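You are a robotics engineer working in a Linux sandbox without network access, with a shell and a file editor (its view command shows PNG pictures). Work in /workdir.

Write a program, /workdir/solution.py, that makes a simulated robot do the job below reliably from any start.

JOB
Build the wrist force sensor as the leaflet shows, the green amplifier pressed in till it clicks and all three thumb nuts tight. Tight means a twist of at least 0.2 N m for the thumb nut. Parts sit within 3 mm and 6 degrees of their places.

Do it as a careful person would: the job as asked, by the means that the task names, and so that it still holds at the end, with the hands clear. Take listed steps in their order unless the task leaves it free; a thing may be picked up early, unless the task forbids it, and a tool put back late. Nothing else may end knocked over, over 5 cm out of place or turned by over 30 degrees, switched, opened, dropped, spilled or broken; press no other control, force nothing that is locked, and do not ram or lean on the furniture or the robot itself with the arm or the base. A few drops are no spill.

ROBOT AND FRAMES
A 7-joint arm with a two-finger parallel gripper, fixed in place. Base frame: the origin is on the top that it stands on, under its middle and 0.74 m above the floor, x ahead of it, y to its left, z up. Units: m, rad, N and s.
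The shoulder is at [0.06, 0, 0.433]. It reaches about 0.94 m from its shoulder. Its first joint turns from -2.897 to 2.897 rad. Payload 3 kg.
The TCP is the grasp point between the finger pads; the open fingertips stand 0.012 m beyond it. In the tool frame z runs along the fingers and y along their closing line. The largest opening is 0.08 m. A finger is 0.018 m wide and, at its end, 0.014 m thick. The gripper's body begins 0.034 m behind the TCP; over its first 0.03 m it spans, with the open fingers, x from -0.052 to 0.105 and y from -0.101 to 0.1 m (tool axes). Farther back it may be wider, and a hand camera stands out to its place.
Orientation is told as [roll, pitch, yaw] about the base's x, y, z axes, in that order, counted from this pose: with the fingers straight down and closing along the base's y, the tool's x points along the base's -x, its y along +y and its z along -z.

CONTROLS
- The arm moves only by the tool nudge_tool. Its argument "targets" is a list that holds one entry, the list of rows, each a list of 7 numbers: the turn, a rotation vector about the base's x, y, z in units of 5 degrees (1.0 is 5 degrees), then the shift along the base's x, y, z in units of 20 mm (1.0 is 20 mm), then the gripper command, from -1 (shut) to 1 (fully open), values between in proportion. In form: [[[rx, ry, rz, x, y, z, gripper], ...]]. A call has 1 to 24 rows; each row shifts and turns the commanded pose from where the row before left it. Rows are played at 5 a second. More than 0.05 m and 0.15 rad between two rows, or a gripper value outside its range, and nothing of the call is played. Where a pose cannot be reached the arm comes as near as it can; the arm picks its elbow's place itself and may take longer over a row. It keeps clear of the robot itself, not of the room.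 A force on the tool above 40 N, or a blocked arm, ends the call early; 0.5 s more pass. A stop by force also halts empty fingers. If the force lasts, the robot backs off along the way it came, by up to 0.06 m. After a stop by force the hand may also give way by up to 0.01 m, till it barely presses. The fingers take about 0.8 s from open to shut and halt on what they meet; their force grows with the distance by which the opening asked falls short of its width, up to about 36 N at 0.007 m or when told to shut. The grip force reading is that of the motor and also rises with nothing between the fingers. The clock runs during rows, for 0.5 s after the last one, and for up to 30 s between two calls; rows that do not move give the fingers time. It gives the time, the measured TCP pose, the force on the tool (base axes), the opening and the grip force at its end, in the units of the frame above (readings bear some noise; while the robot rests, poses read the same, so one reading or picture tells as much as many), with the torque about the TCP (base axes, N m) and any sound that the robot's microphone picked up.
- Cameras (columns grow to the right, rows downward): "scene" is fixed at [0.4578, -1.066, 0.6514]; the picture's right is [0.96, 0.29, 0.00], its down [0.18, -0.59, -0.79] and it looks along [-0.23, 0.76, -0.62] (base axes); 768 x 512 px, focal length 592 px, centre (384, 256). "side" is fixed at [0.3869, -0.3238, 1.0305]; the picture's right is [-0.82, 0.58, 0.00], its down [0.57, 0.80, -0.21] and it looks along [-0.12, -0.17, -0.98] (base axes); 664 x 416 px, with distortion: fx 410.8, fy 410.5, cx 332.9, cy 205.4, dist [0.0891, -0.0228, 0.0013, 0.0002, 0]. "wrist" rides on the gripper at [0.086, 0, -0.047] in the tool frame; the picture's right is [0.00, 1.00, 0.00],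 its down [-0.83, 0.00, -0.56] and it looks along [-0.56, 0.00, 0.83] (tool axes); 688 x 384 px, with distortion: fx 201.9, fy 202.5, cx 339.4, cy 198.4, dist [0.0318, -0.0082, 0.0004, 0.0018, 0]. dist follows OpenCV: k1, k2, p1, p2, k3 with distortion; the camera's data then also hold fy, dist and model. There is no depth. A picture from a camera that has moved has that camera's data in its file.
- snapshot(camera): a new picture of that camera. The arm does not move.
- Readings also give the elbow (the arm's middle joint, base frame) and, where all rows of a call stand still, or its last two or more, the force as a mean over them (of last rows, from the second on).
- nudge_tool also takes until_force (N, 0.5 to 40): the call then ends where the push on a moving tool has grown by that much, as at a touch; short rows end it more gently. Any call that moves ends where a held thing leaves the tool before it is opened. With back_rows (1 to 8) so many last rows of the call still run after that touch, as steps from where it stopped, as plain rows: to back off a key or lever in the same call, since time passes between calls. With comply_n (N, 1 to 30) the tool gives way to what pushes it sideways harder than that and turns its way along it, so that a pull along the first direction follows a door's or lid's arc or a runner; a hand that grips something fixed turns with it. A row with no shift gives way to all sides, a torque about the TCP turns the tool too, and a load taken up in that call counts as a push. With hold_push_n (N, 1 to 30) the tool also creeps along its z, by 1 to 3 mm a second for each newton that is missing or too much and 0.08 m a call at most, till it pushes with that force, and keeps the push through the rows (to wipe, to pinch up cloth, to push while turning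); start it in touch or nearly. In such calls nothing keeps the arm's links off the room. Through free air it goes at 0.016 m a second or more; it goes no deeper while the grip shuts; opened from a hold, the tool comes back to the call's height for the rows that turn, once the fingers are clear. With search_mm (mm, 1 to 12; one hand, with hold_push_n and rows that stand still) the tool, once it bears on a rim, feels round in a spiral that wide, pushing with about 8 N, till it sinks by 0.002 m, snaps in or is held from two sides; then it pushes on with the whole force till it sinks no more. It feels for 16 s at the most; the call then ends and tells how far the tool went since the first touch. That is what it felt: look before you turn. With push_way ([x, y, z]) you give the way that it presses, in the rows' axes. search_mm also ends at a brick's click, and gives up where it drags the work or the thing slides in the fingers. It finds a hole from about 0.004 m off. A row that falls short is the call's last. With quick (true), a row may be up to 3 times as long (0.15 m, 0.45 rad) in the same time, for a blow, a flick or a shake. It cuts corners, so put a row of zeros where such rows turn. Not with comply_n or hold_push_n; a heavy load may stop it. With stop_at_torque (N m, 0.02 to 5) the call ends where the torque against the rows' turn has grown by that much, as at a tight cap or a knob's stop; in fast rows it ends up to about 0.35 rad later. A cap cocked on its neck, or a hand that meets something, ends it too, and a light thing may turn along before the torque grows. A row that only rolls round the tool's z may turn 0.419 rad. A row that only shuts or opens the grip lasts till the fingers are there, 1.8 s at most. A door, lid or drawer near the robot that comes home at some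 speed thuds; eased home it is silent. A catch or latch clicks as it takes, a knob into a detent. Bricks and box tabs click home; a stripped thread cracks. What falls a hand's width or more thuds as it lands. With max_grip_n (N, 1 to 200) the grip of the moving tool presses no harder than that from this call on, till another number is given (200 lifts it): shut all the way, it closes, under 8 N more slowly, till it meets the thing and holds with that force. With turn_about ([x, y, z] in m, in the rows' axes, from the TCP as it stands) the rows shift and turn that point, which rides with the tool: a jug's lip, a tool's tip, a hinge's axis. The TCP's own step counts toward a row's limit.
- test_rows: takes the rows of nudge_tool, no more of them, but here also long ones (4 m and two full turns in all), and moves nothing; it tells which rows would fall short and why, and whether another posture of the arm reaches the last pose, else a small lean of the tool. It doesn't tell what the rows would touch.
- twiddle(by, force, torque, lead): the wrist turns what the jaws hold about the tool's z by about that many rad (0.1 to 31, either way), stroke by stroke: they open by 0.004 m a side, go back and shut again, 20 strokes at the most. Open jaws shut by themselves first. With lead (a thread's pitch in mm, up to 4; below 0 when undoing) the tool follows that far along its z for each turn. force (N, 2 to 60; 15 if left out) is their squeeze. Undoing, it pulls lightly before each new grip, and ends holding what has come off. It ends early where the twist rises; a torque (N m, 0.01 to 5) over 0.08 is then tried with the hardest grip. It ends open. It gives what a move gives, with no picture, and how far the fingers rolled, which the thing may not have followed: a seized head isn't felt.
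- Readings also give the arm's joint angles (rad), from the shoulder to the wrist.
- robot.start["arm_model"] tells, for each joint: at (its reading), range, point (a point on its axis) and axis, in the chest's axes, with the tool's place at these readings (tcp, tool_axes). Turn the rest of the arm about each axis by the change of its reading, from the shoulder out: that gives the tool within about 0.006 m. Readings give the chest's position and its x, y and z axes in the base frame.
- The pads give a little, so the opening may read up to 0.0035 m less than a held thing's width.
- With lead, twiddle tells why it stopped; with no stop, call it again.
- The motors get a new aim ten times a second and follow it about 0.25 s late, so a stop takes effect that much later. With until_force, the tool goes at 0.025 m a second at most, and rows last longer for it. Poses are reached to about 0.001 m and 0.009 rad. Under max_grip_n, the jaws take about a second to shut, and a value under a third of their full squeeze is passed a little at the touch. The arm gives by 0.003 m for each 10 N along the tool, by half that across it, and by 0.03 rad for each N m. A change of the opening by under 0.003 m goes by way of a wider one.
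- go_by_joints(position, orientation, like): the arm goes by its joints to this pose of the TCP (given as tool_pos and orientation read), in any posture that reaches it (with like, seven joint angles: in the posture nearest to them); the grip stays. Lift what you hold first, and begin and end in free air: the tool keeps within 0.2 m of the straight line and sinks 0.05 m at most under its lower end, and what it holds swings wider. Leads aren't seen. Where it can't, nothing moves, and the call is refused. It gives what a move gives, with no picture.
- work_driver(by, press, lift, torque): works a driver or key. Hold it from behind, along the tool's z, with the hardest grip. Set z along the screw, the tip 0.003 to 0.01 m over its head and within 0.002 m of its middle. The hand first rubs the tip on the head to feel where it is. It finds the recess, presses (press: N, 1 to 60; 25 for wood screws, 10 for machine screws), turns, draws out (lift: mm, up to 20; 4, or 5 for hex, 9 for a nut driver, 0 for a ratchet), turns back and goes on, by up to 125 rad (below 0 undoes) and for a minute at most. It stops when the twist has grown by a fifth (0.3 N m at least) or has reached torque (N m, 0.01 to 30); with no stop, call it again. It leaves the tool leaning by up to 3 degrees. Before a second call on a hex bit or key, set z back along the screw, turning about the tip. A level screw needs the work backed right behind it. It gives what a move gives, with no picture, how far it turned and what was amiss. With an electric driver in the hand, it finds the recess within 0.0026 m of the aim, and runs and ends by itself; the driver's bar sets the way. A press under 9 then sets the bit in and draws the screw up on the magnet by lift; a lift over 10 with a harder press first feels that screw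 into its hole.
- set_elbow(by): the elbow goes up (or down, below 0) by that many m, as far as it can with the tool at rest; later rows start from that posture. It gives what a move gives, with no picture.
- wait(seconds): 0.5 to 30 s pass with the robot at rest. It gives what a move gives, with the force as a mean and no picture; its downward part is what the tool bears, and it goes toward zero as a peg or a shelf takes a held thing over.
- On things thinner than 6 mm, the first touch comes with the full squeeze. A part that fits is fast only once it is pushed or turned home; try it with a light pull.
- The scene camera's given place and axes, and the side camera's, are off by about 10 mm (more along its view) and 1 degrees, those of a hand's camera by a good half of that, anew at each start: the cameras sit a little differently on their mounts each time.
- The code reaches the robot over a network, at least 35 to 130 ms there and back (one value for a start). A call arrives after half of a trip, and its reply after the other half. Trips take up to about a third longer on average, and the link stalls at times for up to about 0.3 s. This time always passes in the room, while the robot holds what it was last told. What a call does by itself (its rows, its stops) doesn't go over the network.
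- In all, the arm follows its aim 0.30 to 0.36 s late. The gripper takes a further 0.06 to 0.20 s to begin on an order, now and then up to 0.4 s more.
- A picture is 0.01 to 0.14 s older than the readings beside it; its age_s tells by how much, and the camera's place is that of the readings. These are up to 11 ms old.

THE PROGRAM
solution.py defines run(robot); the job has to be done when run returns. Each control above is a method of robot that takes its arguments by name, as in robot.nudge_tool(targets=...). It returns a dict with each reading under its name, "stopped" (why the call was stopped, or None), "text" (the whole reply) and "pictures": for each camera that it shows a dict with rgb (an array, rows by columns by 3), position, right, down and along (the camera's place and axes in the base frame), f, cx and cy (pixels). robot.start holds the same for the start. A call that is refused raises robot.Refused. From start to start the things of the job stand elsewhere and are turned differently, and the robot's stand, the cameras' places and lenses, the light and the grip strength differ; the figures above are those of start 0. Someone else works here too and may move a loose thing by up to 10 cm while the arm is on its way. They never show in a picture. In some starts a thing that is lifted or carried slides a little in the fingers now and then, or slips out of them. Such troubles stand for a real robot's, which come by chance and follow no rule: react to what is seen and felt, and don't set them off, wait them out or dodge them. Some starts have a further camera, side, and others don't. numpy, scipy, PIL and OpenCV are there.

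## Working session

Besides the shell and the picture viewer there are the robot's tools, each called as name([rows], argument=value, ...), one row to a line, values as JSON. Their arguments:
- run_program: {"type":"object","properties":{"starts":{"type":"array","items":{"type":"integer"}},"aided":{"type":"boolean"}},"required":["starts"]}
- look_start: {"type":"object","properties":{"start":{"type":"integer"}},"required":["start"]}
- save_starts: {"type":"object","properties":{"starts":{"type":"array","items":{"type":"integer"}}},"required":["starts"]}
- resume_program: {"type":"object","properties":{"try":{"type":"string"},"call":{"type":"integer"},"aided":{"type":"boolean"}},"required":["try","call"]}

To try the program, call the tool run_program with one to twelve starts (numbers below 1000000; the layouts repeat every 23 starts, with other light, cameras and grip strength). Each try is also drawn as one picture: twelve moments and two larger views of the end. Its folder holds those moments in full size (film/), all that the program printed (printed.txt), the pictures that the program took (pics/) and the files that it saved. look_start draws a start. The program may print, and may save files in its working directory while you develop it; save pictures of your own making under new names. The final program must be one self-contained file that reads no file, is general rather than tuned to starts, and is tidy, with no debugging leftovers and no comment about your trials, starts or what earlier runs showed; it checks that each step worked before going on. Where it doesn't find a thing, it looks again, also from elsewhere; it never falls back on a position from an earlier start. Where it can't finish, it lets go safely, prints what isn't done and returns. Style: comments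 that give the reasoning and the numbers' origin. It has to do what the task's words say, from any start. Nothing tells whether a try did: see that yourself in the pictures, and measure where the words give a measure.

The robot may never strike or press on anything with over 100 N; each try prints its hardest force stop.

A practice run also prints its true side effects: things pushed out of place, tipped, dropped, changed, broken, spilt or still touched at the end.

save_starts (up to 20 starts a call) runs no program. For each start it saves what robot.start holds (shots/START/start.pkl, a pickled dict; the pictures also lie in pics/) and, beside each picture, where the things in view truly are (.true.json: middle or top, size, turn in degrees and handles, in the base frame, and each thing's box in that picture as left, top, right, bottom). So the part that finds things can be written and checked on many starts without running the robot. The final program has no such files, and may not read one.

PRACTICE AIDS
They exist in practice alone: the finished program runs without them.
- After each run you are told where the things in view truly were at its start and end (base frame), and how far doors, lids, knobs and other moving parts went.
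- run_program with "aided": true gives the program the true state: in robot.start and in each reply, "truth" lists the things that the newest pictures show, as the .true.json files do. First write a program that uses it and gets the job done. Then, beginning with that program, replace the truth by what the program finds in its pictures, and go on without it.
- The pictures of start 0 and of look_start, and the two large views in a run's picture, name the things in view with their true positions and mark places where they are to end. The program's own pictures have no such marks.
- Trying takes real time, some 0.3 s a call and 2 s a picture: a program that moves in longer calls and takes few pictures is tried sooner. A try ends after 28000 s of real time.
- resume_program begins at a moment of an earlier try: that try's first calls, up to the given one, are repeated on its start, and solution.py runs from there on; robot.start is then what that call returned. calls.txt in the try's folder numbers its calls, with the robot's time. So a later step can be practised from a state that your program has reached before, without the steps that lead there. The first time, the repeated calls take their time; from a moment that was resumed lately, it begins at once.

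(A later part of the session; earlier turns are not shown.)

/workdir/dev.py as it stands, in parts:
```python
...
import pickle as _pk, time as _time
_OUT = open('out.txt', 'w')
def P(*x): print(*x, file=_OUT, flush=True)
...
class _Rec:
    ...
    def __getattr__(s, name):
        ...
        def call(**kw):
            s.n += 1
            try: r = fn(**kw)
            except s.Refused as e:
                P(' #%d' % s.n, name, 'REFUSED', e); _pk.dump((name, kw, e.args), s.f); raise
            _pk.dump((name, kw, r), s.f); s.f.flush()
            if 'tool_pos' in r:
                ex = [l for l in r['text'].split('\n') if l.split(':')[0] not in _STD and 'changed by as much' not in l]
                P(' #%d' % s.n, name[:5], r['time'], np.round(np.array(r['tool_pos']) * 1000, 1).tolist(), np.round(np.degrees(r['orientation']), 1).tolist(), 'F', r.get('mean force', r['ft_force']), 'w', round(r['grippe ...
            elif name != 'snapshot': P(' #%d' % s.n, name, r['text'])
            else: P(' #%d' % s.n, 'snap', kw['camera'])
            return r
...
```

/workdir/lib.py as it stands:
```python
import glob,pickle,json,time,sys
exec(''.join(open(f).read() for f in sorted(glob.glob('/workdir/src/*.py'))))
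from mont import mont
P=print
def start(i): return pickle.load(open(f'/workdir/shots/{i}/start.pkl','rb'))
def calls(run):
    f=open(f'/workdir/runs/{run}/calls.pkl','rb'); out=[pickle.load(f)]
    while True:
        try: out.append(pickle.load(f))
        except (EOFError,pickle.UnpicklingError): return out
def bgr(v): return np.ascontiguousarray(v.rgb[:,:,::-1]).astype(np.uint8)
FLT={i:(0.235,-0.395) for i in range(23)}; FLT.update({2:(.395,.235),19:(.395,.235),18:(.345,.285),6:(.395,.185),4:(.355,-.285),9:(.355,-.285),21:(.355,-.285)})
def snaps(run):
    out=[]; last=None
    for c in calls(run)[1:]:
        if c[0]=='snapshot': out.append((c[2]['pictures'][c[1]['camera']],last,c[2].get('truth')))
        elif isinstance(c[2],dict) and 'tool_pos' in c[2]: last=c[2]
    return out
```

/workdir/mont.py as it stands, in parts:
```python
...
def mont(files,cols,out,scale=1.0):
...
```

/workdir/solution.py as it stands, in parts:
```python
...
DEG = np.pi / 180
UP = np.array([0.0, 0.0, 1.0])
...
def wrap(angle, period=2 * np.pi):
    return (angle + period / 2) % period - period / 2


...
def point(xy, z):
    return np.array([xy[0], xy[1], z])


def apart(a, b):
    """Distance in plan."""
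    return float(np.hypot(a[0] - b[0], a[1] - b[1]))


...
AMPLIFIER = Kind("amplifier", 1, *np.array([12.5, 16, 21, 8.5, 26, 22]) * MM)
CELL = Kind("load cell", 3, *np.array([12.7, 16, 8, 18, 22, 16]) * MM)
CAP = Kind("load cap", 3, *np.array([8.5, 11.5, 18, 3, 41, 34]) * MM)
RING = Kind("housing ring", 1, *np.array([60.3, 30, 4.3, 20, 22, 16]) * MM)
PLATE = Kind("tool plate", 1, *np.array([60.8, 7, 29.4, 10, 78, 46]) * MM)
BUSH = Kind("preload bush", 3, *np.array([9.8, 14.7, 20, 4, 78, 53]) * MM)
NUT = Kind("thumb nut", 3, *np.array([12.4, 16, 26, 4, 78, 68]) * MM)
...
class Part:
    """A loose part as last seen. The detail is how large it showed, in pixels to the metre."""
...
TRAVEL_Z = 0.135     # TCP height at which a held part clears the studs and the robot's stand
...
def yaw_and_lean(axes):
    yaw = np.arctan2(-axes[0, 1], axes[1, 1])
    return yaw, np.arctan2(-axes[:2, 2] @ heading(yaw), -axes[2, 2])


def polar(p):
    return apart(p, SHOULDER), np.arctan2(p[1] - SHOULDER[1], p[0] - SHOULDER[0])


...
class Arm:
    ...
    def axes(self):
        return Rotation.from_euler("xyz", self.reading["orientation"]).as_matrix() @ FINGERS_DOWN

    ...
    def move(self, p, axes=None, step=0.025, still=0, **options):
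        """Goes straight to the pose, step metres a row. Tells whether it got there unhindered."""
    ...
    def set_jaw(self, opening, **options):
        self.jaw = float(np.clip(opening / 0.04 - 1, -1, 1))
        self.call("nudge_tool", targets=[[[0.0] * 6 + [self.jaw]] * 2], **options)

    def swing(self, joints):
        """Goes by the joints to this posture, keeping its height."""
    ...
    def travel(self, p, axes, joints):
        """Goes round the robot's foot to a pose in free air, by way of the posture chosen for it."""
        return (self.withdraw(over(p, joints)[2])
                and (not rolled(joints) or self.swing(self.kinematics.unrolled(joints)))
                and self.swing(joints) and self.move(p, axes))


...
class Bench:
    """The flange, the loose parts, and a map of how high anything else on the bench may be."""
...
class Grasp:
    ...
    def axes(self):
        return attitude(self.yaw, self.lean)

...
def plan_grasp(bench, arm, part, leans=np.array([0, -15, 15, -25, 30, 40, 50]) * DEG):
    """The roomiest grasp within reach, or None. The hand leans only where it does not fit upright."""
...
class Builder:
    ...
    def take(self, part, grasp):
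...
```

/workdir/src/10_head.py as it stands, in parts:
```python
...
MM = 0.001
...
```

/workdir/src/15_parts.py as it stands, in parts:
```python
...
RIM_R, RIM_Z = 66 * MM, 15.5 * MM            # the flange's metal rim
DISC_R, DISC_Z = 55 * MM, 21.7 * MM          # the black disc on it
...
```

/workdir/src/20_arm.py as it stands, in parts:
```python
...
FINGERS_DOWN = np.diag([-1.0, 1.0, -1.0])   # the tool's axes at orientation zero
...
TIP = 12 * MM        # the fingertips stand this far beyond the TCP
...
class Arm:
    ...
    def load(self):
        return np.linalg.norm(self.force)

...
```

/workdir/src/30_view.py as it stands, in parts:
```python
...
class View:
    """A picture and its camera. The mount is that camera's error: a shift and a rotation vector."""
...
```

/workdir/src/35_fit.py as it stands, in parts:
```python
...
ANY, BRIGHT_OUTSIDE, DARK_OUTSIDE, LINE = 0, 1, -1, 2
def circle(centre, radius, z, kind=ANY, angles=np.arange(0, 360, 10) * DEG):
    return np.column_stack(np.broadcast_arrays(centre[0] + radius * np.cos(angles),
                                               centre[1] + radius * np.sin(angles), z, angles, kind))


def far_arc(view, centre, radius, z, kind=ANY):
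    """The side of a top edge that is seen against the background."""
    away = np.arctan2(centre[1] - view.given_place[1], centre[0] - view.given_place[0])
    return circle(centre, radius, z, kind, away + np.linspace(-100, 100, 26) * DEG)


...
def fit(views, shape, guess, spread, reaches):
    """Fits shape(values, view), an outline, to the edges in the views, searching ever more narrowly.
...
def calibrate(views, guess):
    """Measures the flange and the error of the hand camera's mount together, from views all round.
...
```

```bash
cd /workdir; cat probe_lib.py | head -50; cat run_probe.py | head -30; sed -n 455,464p runs/014_start31/calls.txt | cut -c1-200; ls -la --time-style=full-iso runs/014_start31 | head; ls -la --time-style=full-iso runs/014_start31/pics | head -5
```

```text
FL=np.array([0.235,-0.395]); FY=0.0
class Pr:
    def __init__(s,robot):
        s.r=_Rec(robot); s.a=Arm(s.r); s.K=s.a.kinematics
        s.a.jaw=float(np.clip(s.a.width/0.04-1,-1,1)) if robot.start['finger_force']<15 else -1.0
    def truth(s,cam='scene'):
        return s.r.snapshot(camera=cam)['truth']
    def loose(s,name):
        T=s.truth()
        if isinstance(T,dict): T=T['things']
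        return [t for t in T if t['name']==name and apart(t['centre'],FL)>0.07]
    def to(s,p,yaws,*more):
        for yaw in yaws:
            R=attitude(yaw); q=s.K.posture([(np.array(p),R)]+[(np.array(m),R) for m in more])
            if q is not None and abs(q[4])<1:
                assert s.a.travel(np.array(p),R,q); return yaw
        raise Trouble('no posture')
    def exact(s,p,tol=0.0003):
        a=s.a; p=np.array(p); a.move(p,still=1)
        for _ in range(4):
            e=p-a.at
            if np.hypot(*e[:2])<tol and abs(e[2])<0.0007: break
            a.move(a.aim+0.7*e,still=1)
    def pick(s,name,tipz,opening,yaw=None,off=(0,0)):
        t=min(s.loose(name),key=lambda t:apart(t['centre'],FL)); c=np.array(t['centre'][:2])
        y0=np.arctan2(*(FL-c)[::-1])
        ys=[y0,y0+0.4,y0-0.4,y0+np.pi] if yaw is None else yaw(t)
        s.a.set_jaw(opening)
        y=s.to(point(c,0.135),ys,point(c,0.02))
        t=min(s.loose(name),key=lambda t:apart(t['centre'],c)); c=np.array(t['centre'][:2])
        c=c+off[0]*heading(y)+off[1]*heading(y+np.pi/2)
        s.a.move(point(c,0.135)); s.a.move(point(c,0.06)); s.exact(point(c,tipz+TIP)); z=s.a.at[2]
        s.a.set_jaw(0); P('RES grip',name,t['centre'],t['yaw'],'yaw',np.degrees(y),'z',z,'w',s.a.width)
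        s.a.move(point(c,0.06),step=0.01); s.a.move(point(c,0.135)); s.r.snapshot(camera='wrist')
        return t,y
    def state(s,name):
        T=s.truth('wrist')
        if isinstance(T,dict): T=T['things']
        for t in T:
            if t['name']==name and apart(t['centre'],FL)<0.07: P('RES state',name,t['centre'],t['yaw'],t['tilt'],t['foot_top_z'])
    def down(s,z,force=4,step=0.002):
        ok=s.a.move(point(s.a.aim,z),step=step,until_force=force); P('RES down',ok,np.round(s.a.at*1000,1),s.a.reading['ft_force']); return ok
    def let(s,opening):
        s.a.set_jaw(opening); s.a.move(point(s.a.aim,0.135))
def run(robot):
    r=_Rec(robot); a=Arm(r); K=a.kinematics
    g=max((g for c,p in robot.start['pictures'].items() if c!='wrist' for g in flange_guesses(View(p))),key=lambda g:g[0])[1]
    b=polar(g)[1]
    def to(p,yaw,lean=0):
        R=attitude(yaw,lean); q=K.posture([(p,R)])
        if q is None or not a.travel(p,R,q): P('RES fail',p,yaw); return False
        a.call('nudge_tool',targets=[[[0.]*6+[a.jaw]]])
        return r.snapshot(camera='wrist')
    a.move(point(a.aim,max(a.aim[2],0.3)))
    T={}
    for k in (-90,0,90,180):
        s=to(point(g,0.30),b+k*DEG)
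        for t in s['truth']: T[(t['name'],round(t['centre'][0],2),round(t['centre'][1],2))]=t
    a.move(point(g,0.135))
    for k in (180,90,0,-90): to(point(g,0.135),b+k*DEG)
    seen=set()
    for t in sorted(T.values(),key=lambda t:polar(t['centre'])[1]):
        if t['name'] in seen or polar(t['centre'])[0]<0.3 or t['name'].split()[-1] not in 'cell cap bush nut module ring plate'.split(): continue
        seen.add(t['name']); c=np.array(t['centre'][:2]); yaw=polar(c)[1]+np.random.uniform(-1.5,3)
        if 'ring' in t['name']: c=c+0.058*heading(yaw+np.pi/2)
        a.jaw=0.0
        to(point(c,HOVER_Z),yaw)
455 617.0 s snapshot
456 618.7 s nudge_tool
457 619.8 s wait
458 619.9 s snapshot
459 688.3 s twiddle
460 754.1 s twiddle
461 816.1 s twiddle
462 884.0 s twiddle
463 885.4 s nudge_tool
464 887.0 s nudge_tool
total 92216
drwxr-xr-x  4 agent agent     4096 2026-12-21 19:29:04.872561443 +0000 .
drwxr-xr-x 19 agent agent     4096 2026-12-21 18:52:53.944449627 +0000 ..
-rw-r--r--  1 agent agent 92943904 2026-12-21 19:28:20.516559159 +0000 calls.pkl
-rw-r--r--  1 agent agent    11368 1970-01-01 00:00:00.000000000 +0000 calls.txt
drwxr-xr-x  2 agent agent     4096 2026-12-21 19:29:04.668561433 +0000 film
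-rw-r--r--  1 agent agent  1319365 1970-01-01 00:00:00.000000000 +0000 film.png
-rw-r--r--  1 agent agent    65478 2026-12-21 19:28:20.516559159 +0000 out.txt
drwxr-xr-x  2 agent agent    12288 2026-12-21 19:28:20.505119090 +0000 pics
-rw-r--r--  1 agent agent        0 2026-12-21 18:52:55.528254969 +0000 printed.txt
total 33812
drwxr-xr-x 2 agent agent  12288 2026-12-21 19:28:20.505119090 +0000 .
drwxr-xr-x 4 agent agent   4096 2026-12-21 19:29:04.872561443 +0000 ..
-rw-r--r-- 1 agent agent    198 1970-01-01 00:00:00.000000000 +0000 000_scene.json
-rw-r--r-- 1 agent agent 483321 1970-01-01 00:00:00.000000000 +0000 000_scene.png
```

```bash
cd /workdir; python - <<'E'
import json
t=json.load(open('shots/8/pics/'+sorted(f for f in __import__('os').listdir('shots/8/pics') if f.endswith('scene.true.json'))[0]))
print(type(t)); 
for x in (t['things'] if isinstance(t,dict) else t):
    if 'flange' in x['name'] or 'ampl' in x['name']: print(x)
print(t.keys() if isinstance(t,dict) else '')
E
cat mont.py; python - <<'E'
import sys; sys.path.insert(0,'/workdir')
from lib import *
S=snaps('014_start31'); print(len(S))
for i,(p,r,t) in enumerate(S): print(i,np.round(np.array(r['tool_pos'])*1000).tolist(),round(r['gripper_width']*1000,1),end=' | ')
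E
```

```text
<class 'dict'>
{'name': 'amplifier module', 'centre': [0.251, -0.561, 0.008], 'size': [0.022, 0.022, 0.016], 'yaw': 89.0, 'tilt': 0, 'foot_top_z': [0.0, 0.016], 'box': [230, 355, 253, 379]}
{'name': 'sensor flange', 'centre': [0.235, -0.395, 0.039], 'size': [0.132, 0.132, 0.078], 'yaw': 90.0, 'tilt': 0, 'foot_top_z': [0.0, 0.078], 'box': [268, 237, 355, 326]}
dict_keys(['time_s', 'things'])
import cv2,numpy as np,sys
def mont(files,cols,out,scale=1.0):
    ims=[cv2.imread(f) if isinstance(f,str) else f for f in files]
    ims=[cv2.resize(i,None,fx=scale,fy=scale,interpolation=cv2.INTER_AREA if scale<1 else cv2.INTER_CUBIC) for i in ims]
    h=max(i.shape[0] for i in ims);w=max(i.shape[1] for i in ims)
    rows=(len(ims)+cols-1)//cols
    M=np.zeros((rows*h,cols*w,3),np.uint8)
    for k,i in enumerate(ims):
        M[k//cols*h:k//cols*h+i.shape[0],k%cols*w:k%cols*w+i.shape[1]]=i
    cv2.imwrite(out,M)
113
0 [272.0, -477.0, 310.0] 80.2 | 1 [313.0, -372.0, 310.0] 80.2 | 2 [207.0, -330.0, 310.0] 80.2 | 3 [166.0, -437.0, 310.0] 80.2 | 4 [199.0, -411.0, 104.0] 80.2 | 5 [252.0, -431.0, 106.0] 80.2 | 6 [273.0, -379.0, 105.0] 80.2 | 7 [219.0, -358.0, 105.0] 80.2 | 8 [252.0, -561.0, 95.0] 30.8 | 9 [251.0, -560.0, 19.0] 30.8 | 10 [251.0, -562.0, 94.0] 21.2 | 11 [236.0, -394.0, 135.0] 20.7 | 12 [235.0, -394.0, 47.0] 20.7 | 13 [235.0, -395.0, 44.0] 20.7 | 14 [237.0, -395.0, 134.0] 26.8 | 15 [190.0, -227.0, 96.0] 17.9 | 16 [189.0, -227.0, 30.0] 17.9 | 17 [188.0, -228.0, 94.0] 6.5 | 18 [254.0, -362.0, 135.0] 6.5 | 19 [254.0, -362.0, 55.0] 6.5 | 20 [254.0, -362.0, 48.0] 6.5 | 21 [255.0, -361.0, 135.0] 13.6 | 22 [385.0, -244.0, 95.0] 17.7 | 23 [385.0, -245.0, 30.0] 17.7 | 24 [385.0, -246.0, 95.0] 6.6 | 25 [197.0, -394.0, 135.0] 6.6 | 26 [197.0, -394.0, 55.0] 6.6 | 27 [198.0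, -394.0, 46.0] 6.6 | 28 [198.0, -393.0, 136.0] 13.6 | 29 [336.0, -169.0, 94.0] 17.6 | 30 [334.0, -169.0, 30.0] 17.6 | 31 [333.0, -168.0, 95.0] 6.6 | 32 [254.0, -428.0, 135.0] 6.6 | 33 [255.0, -427.0, 55.0] 6.6 | 34 [255.0, -428.0, 47.0] 6.6 | 35 [255.0, -428.0, 135.0] 13.7 | 36 [342.0, -336.0, 94.0] 27.5 | 37 [343.0, -335.0, 16.0] 27.5 | 38 [342.0, -336.0, 94.0] 16.8 | 39 [254.0, -362.0, 135.0] 16.9 | 40 [254.0, -362.0, 59.0] 16.9 | 41 [254.0, -361.0, 50.0] 16.8 | 42 [254.0, -361.0, 135.0] 23.8 | 43 [347.0, -456.0, 96.0] 27.8 | 44 [345.0, -456.0, 15.0] 27.8 | 45 [346.0, -457.0, 95.0] 17.0 | 46 [199.0, -394.0, 135.0] 17.0 | 47 [198.0, -394.0, 58.0] 17.0 | 48 [198.0, -394.0, 50.0] 17.0 | 49 [198.0, -395.0, 134.0] 24.2 | 50 [295.0, -99.0, 96.0] 27.9 | 51 [294.0, -99.0, 15.0] 27.9 | 52 [295.0, -99.0, 95.0] 16.5 | 53 [255.0, -427.0, 134.0] 16.5 | 54 [254.0, -426.0, 58.0] 16.5 | 55 [254.0, -427.0, 50.0] 16.2 | 56 [254.0, -427.0, 136.0] 23.3 | 57 [297.0, -601.0, 94.0] 14.4 | 58 [297.0, -600.0, 33.0] 14.4 | 59 [297.0, -600.0, 95.0] 4.8 | 60 [234.0, -452.0, 135.0] 4.8 | 61 [233.0, -453.0, 58.0] 4.8 | 62 [234.0, -453.0, 49.0] 4.8 | 63 [233.0, -453.0, 136.0] 9.9 | 64 [114.0, -560.0, 95.0] 39.6 | 65 [115.0, -560.0, 22.0] 39.6 | 66 [115.0, -559.0, 94.0] 28.3 | 67 [236.0, -394.0, 135.0] 28.3 | 68 [236.0, -394.0, 102.0] 28.3 | 69 [235.0, -394.0, 69.0] 28.3 | 70 [235.0, -394.0, 134.0] 35.6 | 71 [140.0, -331.0, 95.0] 29.6 | 72 [142.0, -330.0, 16.0] 29.6 | 73 [142.0, -332.0, 96.0] 18.6 | 74 [277.0, -395.0, 135.0] 18.4 | 75 [277.0, -394.0, 98.0] 18.4 | 76 [277.0, -395.0, 70.0] 18.4 | 77 [278.0, -394.0, 134.0] 26.6 | 78 [419.0, -377.0, 94.0] 30.5 | 79 [418.0, -376.0, 16.0] 30.5 | 80 [417.0, -377.0, 95.0] 18.8 | 81 [215.0, -358.0, 135.0] 18.8 | 82 [215.0, -359.0, 97.0] 18.8 | 83 [215.0, -359.0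, 70.0] 18.8 | 84 [215.0, -359.0, 136.0] 25.4 | 85 [123.0, -248.0, 95.0] 29.5 | 86 [123.0, -247.0, 17.0] 29.5 | 87 [122.0, -249.0, 95.0] 18.0 | 88 [214.0, -432.0, 135.0] 18.0 | 89 [214.0, -431.0, 98.0] 18.0 | 90 [214.0, -431.0, 70.0] 18.4 | 91 [214.0, -431.0, 136.0] 26.7 | 92 [352.0, -396.0, 94.0] 36.6 | 93 [356.0, -399.0, 16.0] 36.6 | 94 [356.0, -399.0, 96.0] 25.0 | 95 [277.0, -394.0, 135.0] 25.0 | 96 [278.0, -394.0, 97.0] 25.0 | 97 [277.0, -394.0, 92.0] 24.9 | 98 [279.0, -394.0, 135.0] 31.8 | 99 [387.0, -306.0, 95.0] 35.4 | 100 [392.0, -307.0, 17.0] 35.4 | 101 [390.0, -307.0, 94.0] 24.7 | 102 [214.0, -357.0, 135.0] 24.7 | 103 [215.0, -358.0, 98.0] 24.7 | 104 [215.0, -358.0, 94.0] 24.6 | 105 [215.0, -358.0, 134.0] 31.9 | 106 [377.0, -22.0, 94.0] 35.8 | 107 [378.0, -22.0, 16.0] 35.8 | 108 [378.0, -22.0, 95.0] 25.2 | 109 [215.0, -431.0, 135.0] 25.2 | 110 [214.0, -430.0, 97.0] 25.2 | 111 [215.0, -431.0, 92.0] 25.2 | 112 [215.0, -430.0, 135.0] 31.8 | 
```

```bash
cd /workdir; python - <<'E'
from lib import *
S=snaps('014_start31')
def im(i): return np.ascontiguousarray(S[i][0]['rgb'][:,144:544,::-1][...,-3:])
ids=[8,10,11,12,14, 22,24,32,33,35, 43,45,53,54,56]
mont([im(i) for i in ids],5,'v/a.png',0.95)
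ids=[57,59,60,61,63, 64,66,67,68,70, 85,87,88,89,91, 106,108,109,110,112]
mont([im(i) for i in ids],5,'v/b.png',0.95)
E
```

```text
(no output)
```

View /workdir/v/a.png

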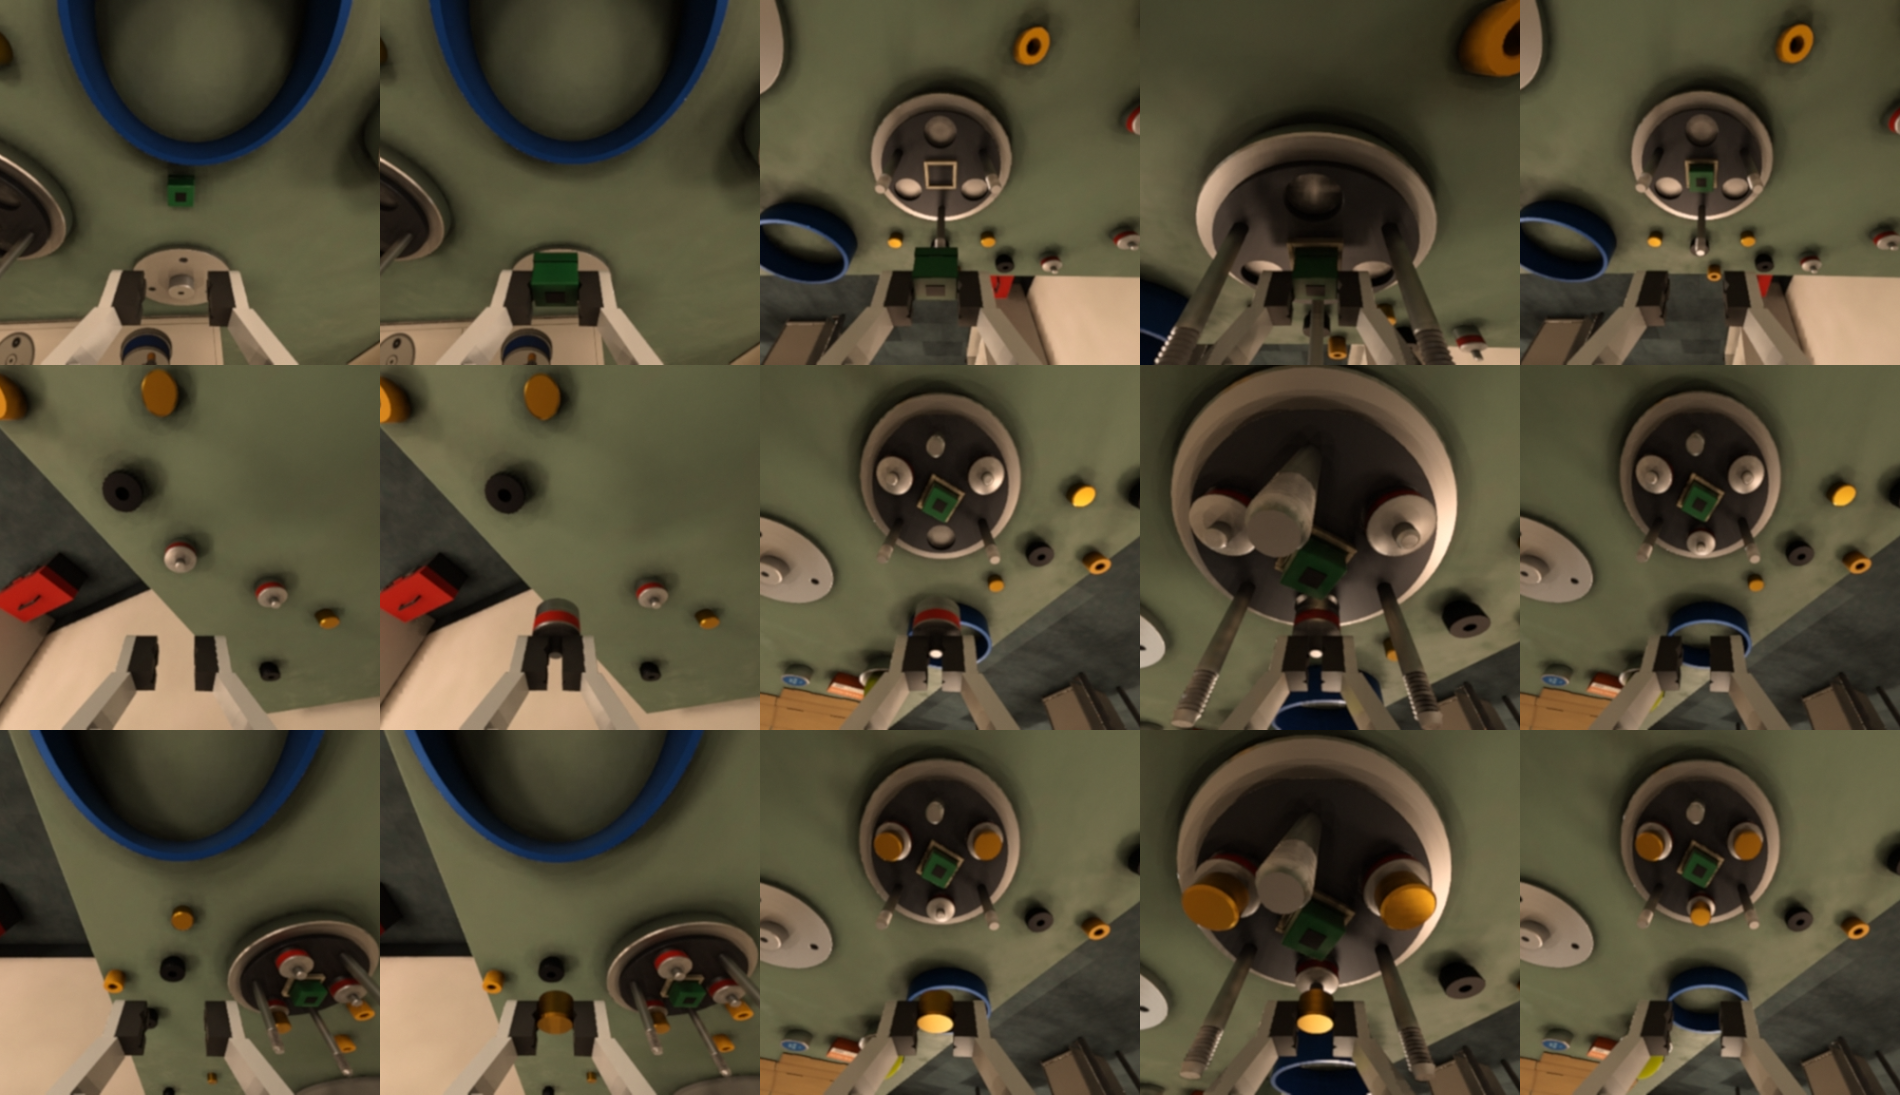

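View /workdir/v/b.png

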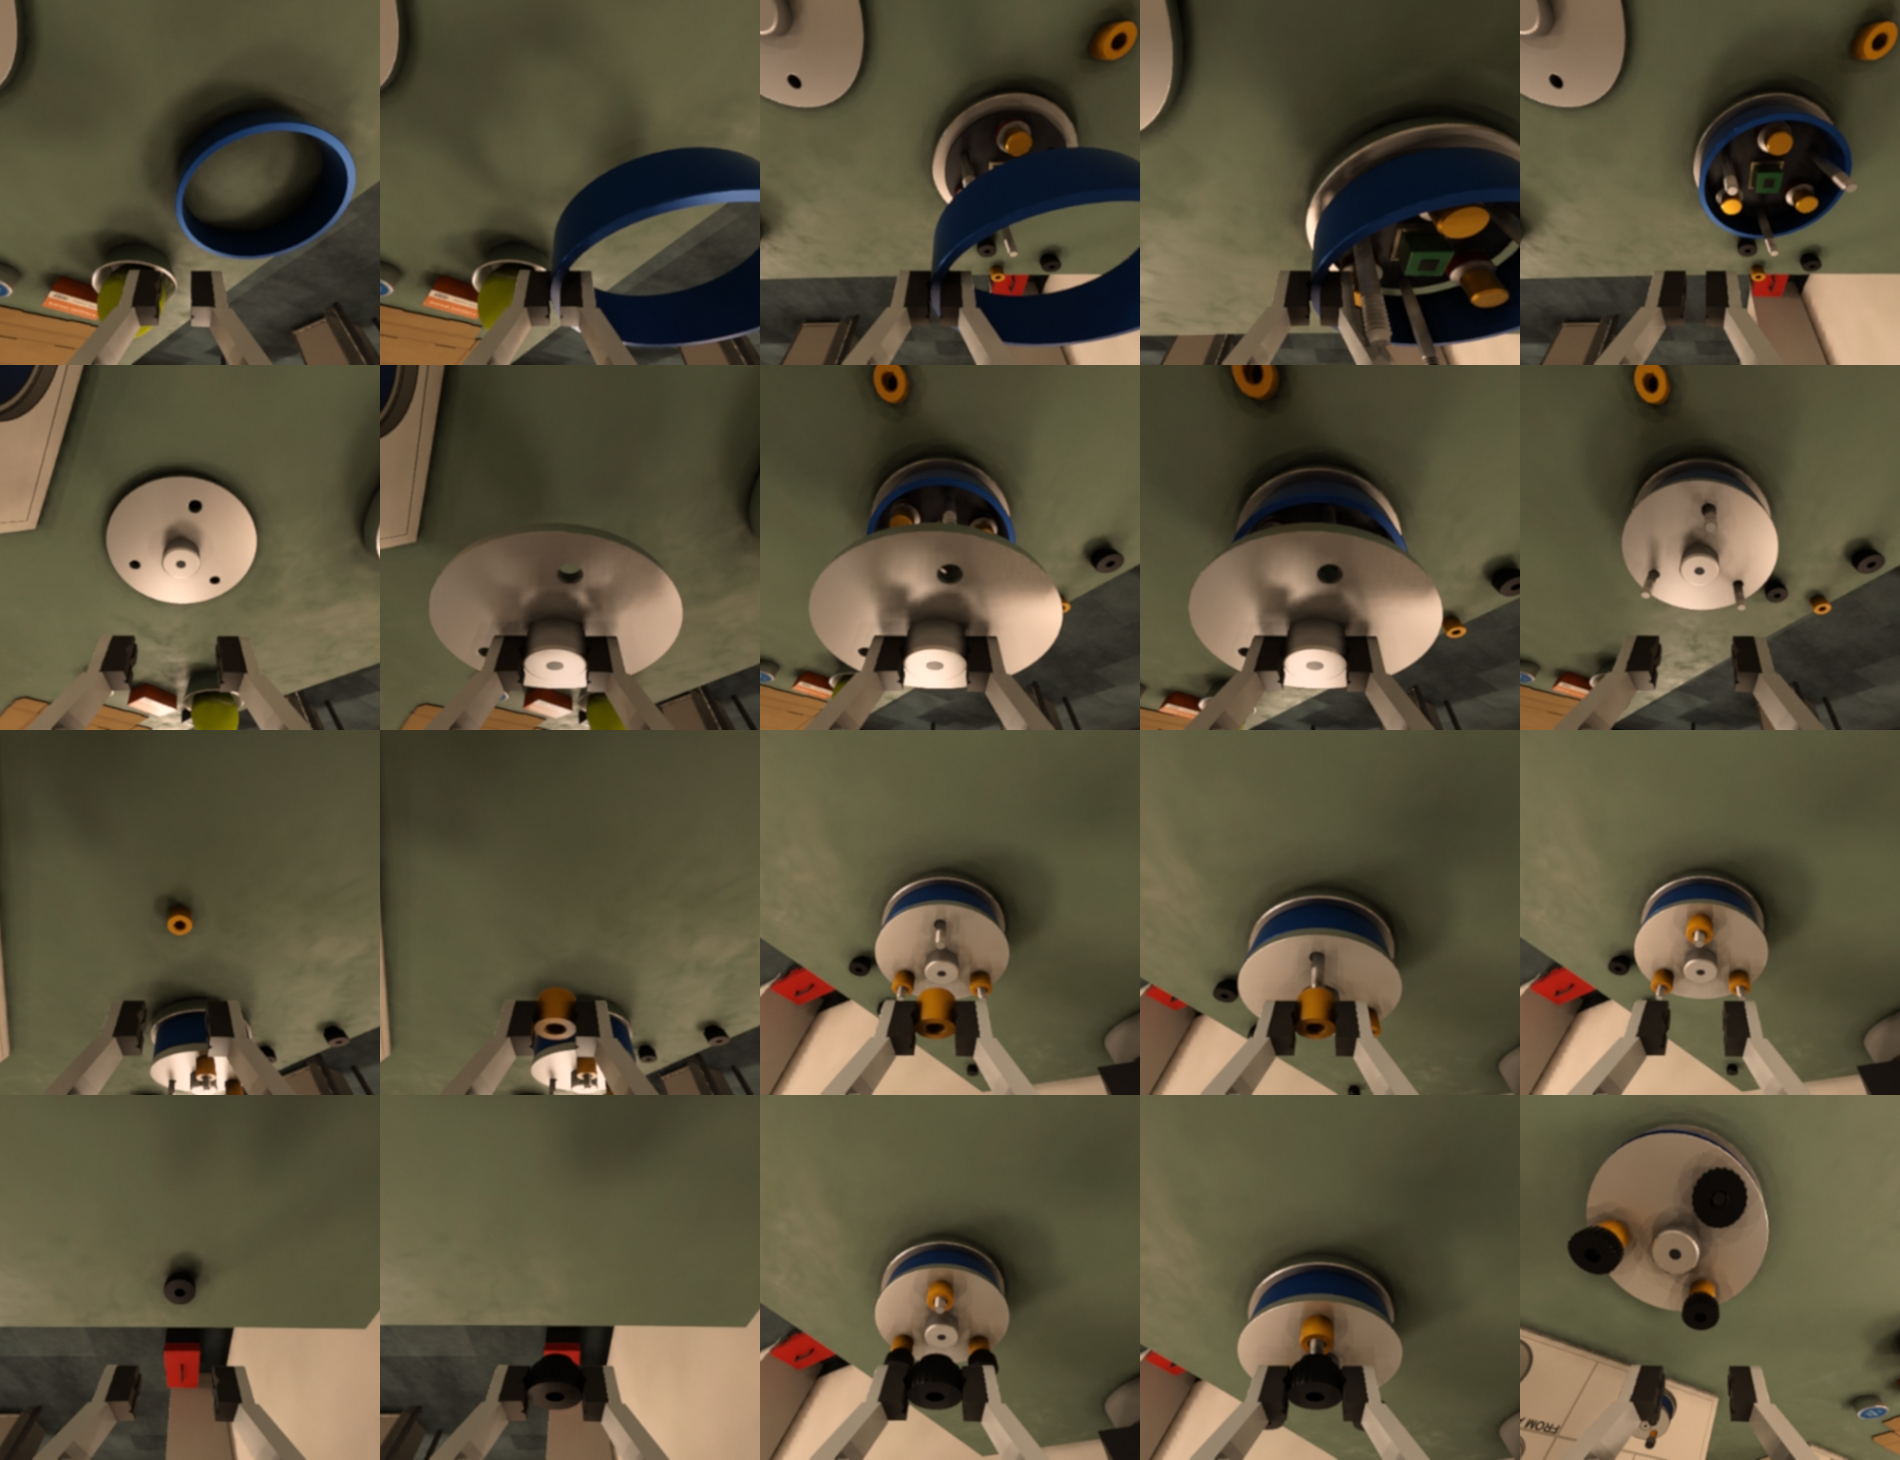

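```bash
cd /workdir; python - <<'E'
from lib import *
S=snaps('014_start31')
def V(i,m=np.zeros(6)):
    p,r,t=S[i]; ax=Rotation.from_euler("xyz", r["orientation"]).as_matrix() @ FINGERS_DOWN
    return View(p,m,np.array(r['tool_pos'])+ax@(11*MM,0,TIP+2*MM))
vs=[V(i) for i in range(8)]
c,yaw,m=calibrate(vs,np.array([.235,-.395])); print(c*1000,np.degrees(yaw),m*1000)
for i in [4,5,6,7,11,14,18,21,25,28,32,35,39,42,46,49,53,56,63,70,74,77,81,84,88,91,95,98,102,105,109,112]:
    v=V(i,m)
    if i<60: shape=lambda x,v: np.concatenate([circle(x,DISC_R,DISC_Z,BRIGHT_OUTSIDE),far_arc(v,x,RIM_R,RIM_Z)])
    elif i<65: shape=lambda x,v: far_arc(v,x,60.3*MM,46*MM)
    else: shape=lambda x,v: far_arc(v,x,60.8*MM,53*MM)
    x,s=fit([v],shape,c,[3*MM]*2,(4,2,2)); print(i,np.round((x-c)*1000,2),round(s,2))
E
```

```text
[ 235.65520292 -394.34300985] 0.16747676397498212 [  5.66695578  -7.13067041   0.37045858 -11.92646281  -7.14590477
  -4.44807733]
4 [ 0.01 -0.05] 0.61
5 [-0.25 -0.02] 0.64
6 [-0.11  0.37] 0.58
7 [1.29 0.83] 0.41
11 [-0.73  0.1 ] 0.81
14 [-0.32  0.29] 0.8
18 [-0.33 -0.05] 0.9
21 [-0.22  0.22] 0.88
25 [-1.43  0.26] 0.48
28 [-0.57  0.3 ] 0.52
32 [-0.16  0.35] 0.85
35 [0.08 0.34] 0.85
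39 [-0.25  0.05] 0.84
42 [-0.25  0.09] 0.87
46 [-2.08  0.16] 0.5
49 [-1.9  0.4] 0.59
53 [-0.08  0.44] 0.8
56 [-0.13  0.36] 0.81
63 [-3.94 -2.  ] 0.52
70 [ 0.31 -0.26] 1.0
74 [0.02 0.09] 0.96
77 [0.17 0.05] 1.0
81 [ 0.41 -0.76] 0.73
84 [ 0.6  -0.86] 0.88
88 [0.75 1.37] 0.58
91 [0.5  0.74] 0.87
95 [ 0.3  -0.26] 0.92
98 [-1.04  1.08] 0.84
102 [0.95 0.79] 0.8
105 [-0.15  0.32] 0.9
109 [0.36 0.71] 0.6
112 [-0.07 -0.36] 0.82
```

```bash
cd /workdir; sed -i "s/P(' #%d' % s.n, name\[:5\], r\['time'\],/P(' #%d' % s.n, name[:5], r['time'], '(%d)' % (_time.time() - _T0),/; s/^_OUT = open/_T0 = _time.time()\n_OUT = open/" dev.py
cat > probe_slip.py <<'E'

NAMES={'amplifier module':AMPLIFIER,'load cell':CELL,'load cap':CAP,'housing ring':RING,'tool plate':PLATE,'preload bush':BUSH,'thumb nut':NUT}
def things(r):
    T=r['truth']
    return T['things'] if isinstance(T,dict) else T
def run(robot):
    r=_Rec(robot); B=Builder(r); a=B.arm; B.look=lambda:None
    T=things(robot.start); fl=[t for t in T if 'flange' in t['name']][0]
    bench=B.bench=Bench(np.array(fl['centre'][:2]),np.radians(fl['yaw']-90)); bench.clutter=np.zeros_like(bench.heights)
    def refresh():
        T=things(r.snapshot(camera='scene'))
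        bench.parts=[Part(NAMES[t['name']],np.array(t['centre'][:2]),yaw=np.radians(t['yaw']-90)) for t in T if t['name'] in NAMES and t['tilt']<5 and t['foot_top_z'][0]<0.002]
    def inhand(kind,tag):
        T=things(r.snapshot(camera='wrist')); c=[t for t in T if NAMES.get(t['name']) is kind]
        if not c: P('RES',tag,'unseen'); return
        t=min(c,key=lambda t:np.linalg.norm(np.array(t['centre'])-a.at))
        P('RES',tag,kind.name,'t',a.reading['time'],'rel',np.round(a.axes.T@(np.array(t['centre'])-a.at)*1000,1),'tilt',t['tilt'],'yaw',round(float(wrap(np.radians(t['yaw'])-yaw_and_lean(a.axes)[0])/DEG)),'w',round(a.width*1000,1),'ff',a.reading['finger_force'],'at',t['centre'],t['foot_top_z'])
    order=[AMPLIFIER,CELL,CAP,BUSH,NUT,RING,PLATE,CELL,CAP,BUSH,NUT,AMPLIFIER,CELL,CAP]
    for k,kind in enumerate(order):
        refresh()
        opts=[p for p in bench.parts if p.kind is kind and 0.31<polar(p.xy)[0] and apart(p.xy,bench.centre)<0.3]
        if not opts: continue
        part=opts[k%len(opts)]
        g=plan_grasp(bench,a,part,leans=[0])
        if g is None: continue
        a.set_jaw(g.opening)
        if not a.travel(g.hover,g.axes,g.joints): continue
        c=[t for t in things(r.snapshot(camera='wrist')) if NAMES.get(t['name']) is kind and apart(t['centre'],part.xy)<0.004]
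        if not c: P('RES moved',kind.name); continue
        try:
            held=B.take(part,g)
            if not held: continue
            inhand(kind,'lifted')
            a.move(point(a.aim,TRAVEL_Z))
            home=a.aim.copy(); q=a.joints
            rad,b=polar(home); sg=np.sign(polar(bench.centre)[1]-b) if abs(polar(bench.centre)[1]-b)>0.6 else -np.sign(polar(bench.centre)[1]-b)
            q2=q.copy(); q2[0]+=sg*0.2; q2[6]+=0.8*np.sign(-0.8-q[6])
            a.swing(q2); inhand(kind,'swung')
            a.swing(q); a.move(home,g.axes); inhand(kind,'back')
            a.move(g.tcp+8*MM*UP,step=0.02); a.move(g.tcp-2*MM*UP,step=0.003,until_force=4); inhand(kind,'down')
            a.set_jaw(g.opening); a.move(g.hover)
        except Dropped:
            P('RES DROP',kind.name,a.reading['time'],np.round(a.at*1000),a.heard[-40:]); a.heard=''
            a.set_jaw(0.03); a.move(point(a.aim,TRAVEL_Z)); a.call('wait',seconds=2); inhand(kind,'LANDED')
E
cat src/*.py dev.py probe_slip.py > solution.py
```

```text
(no output)
```

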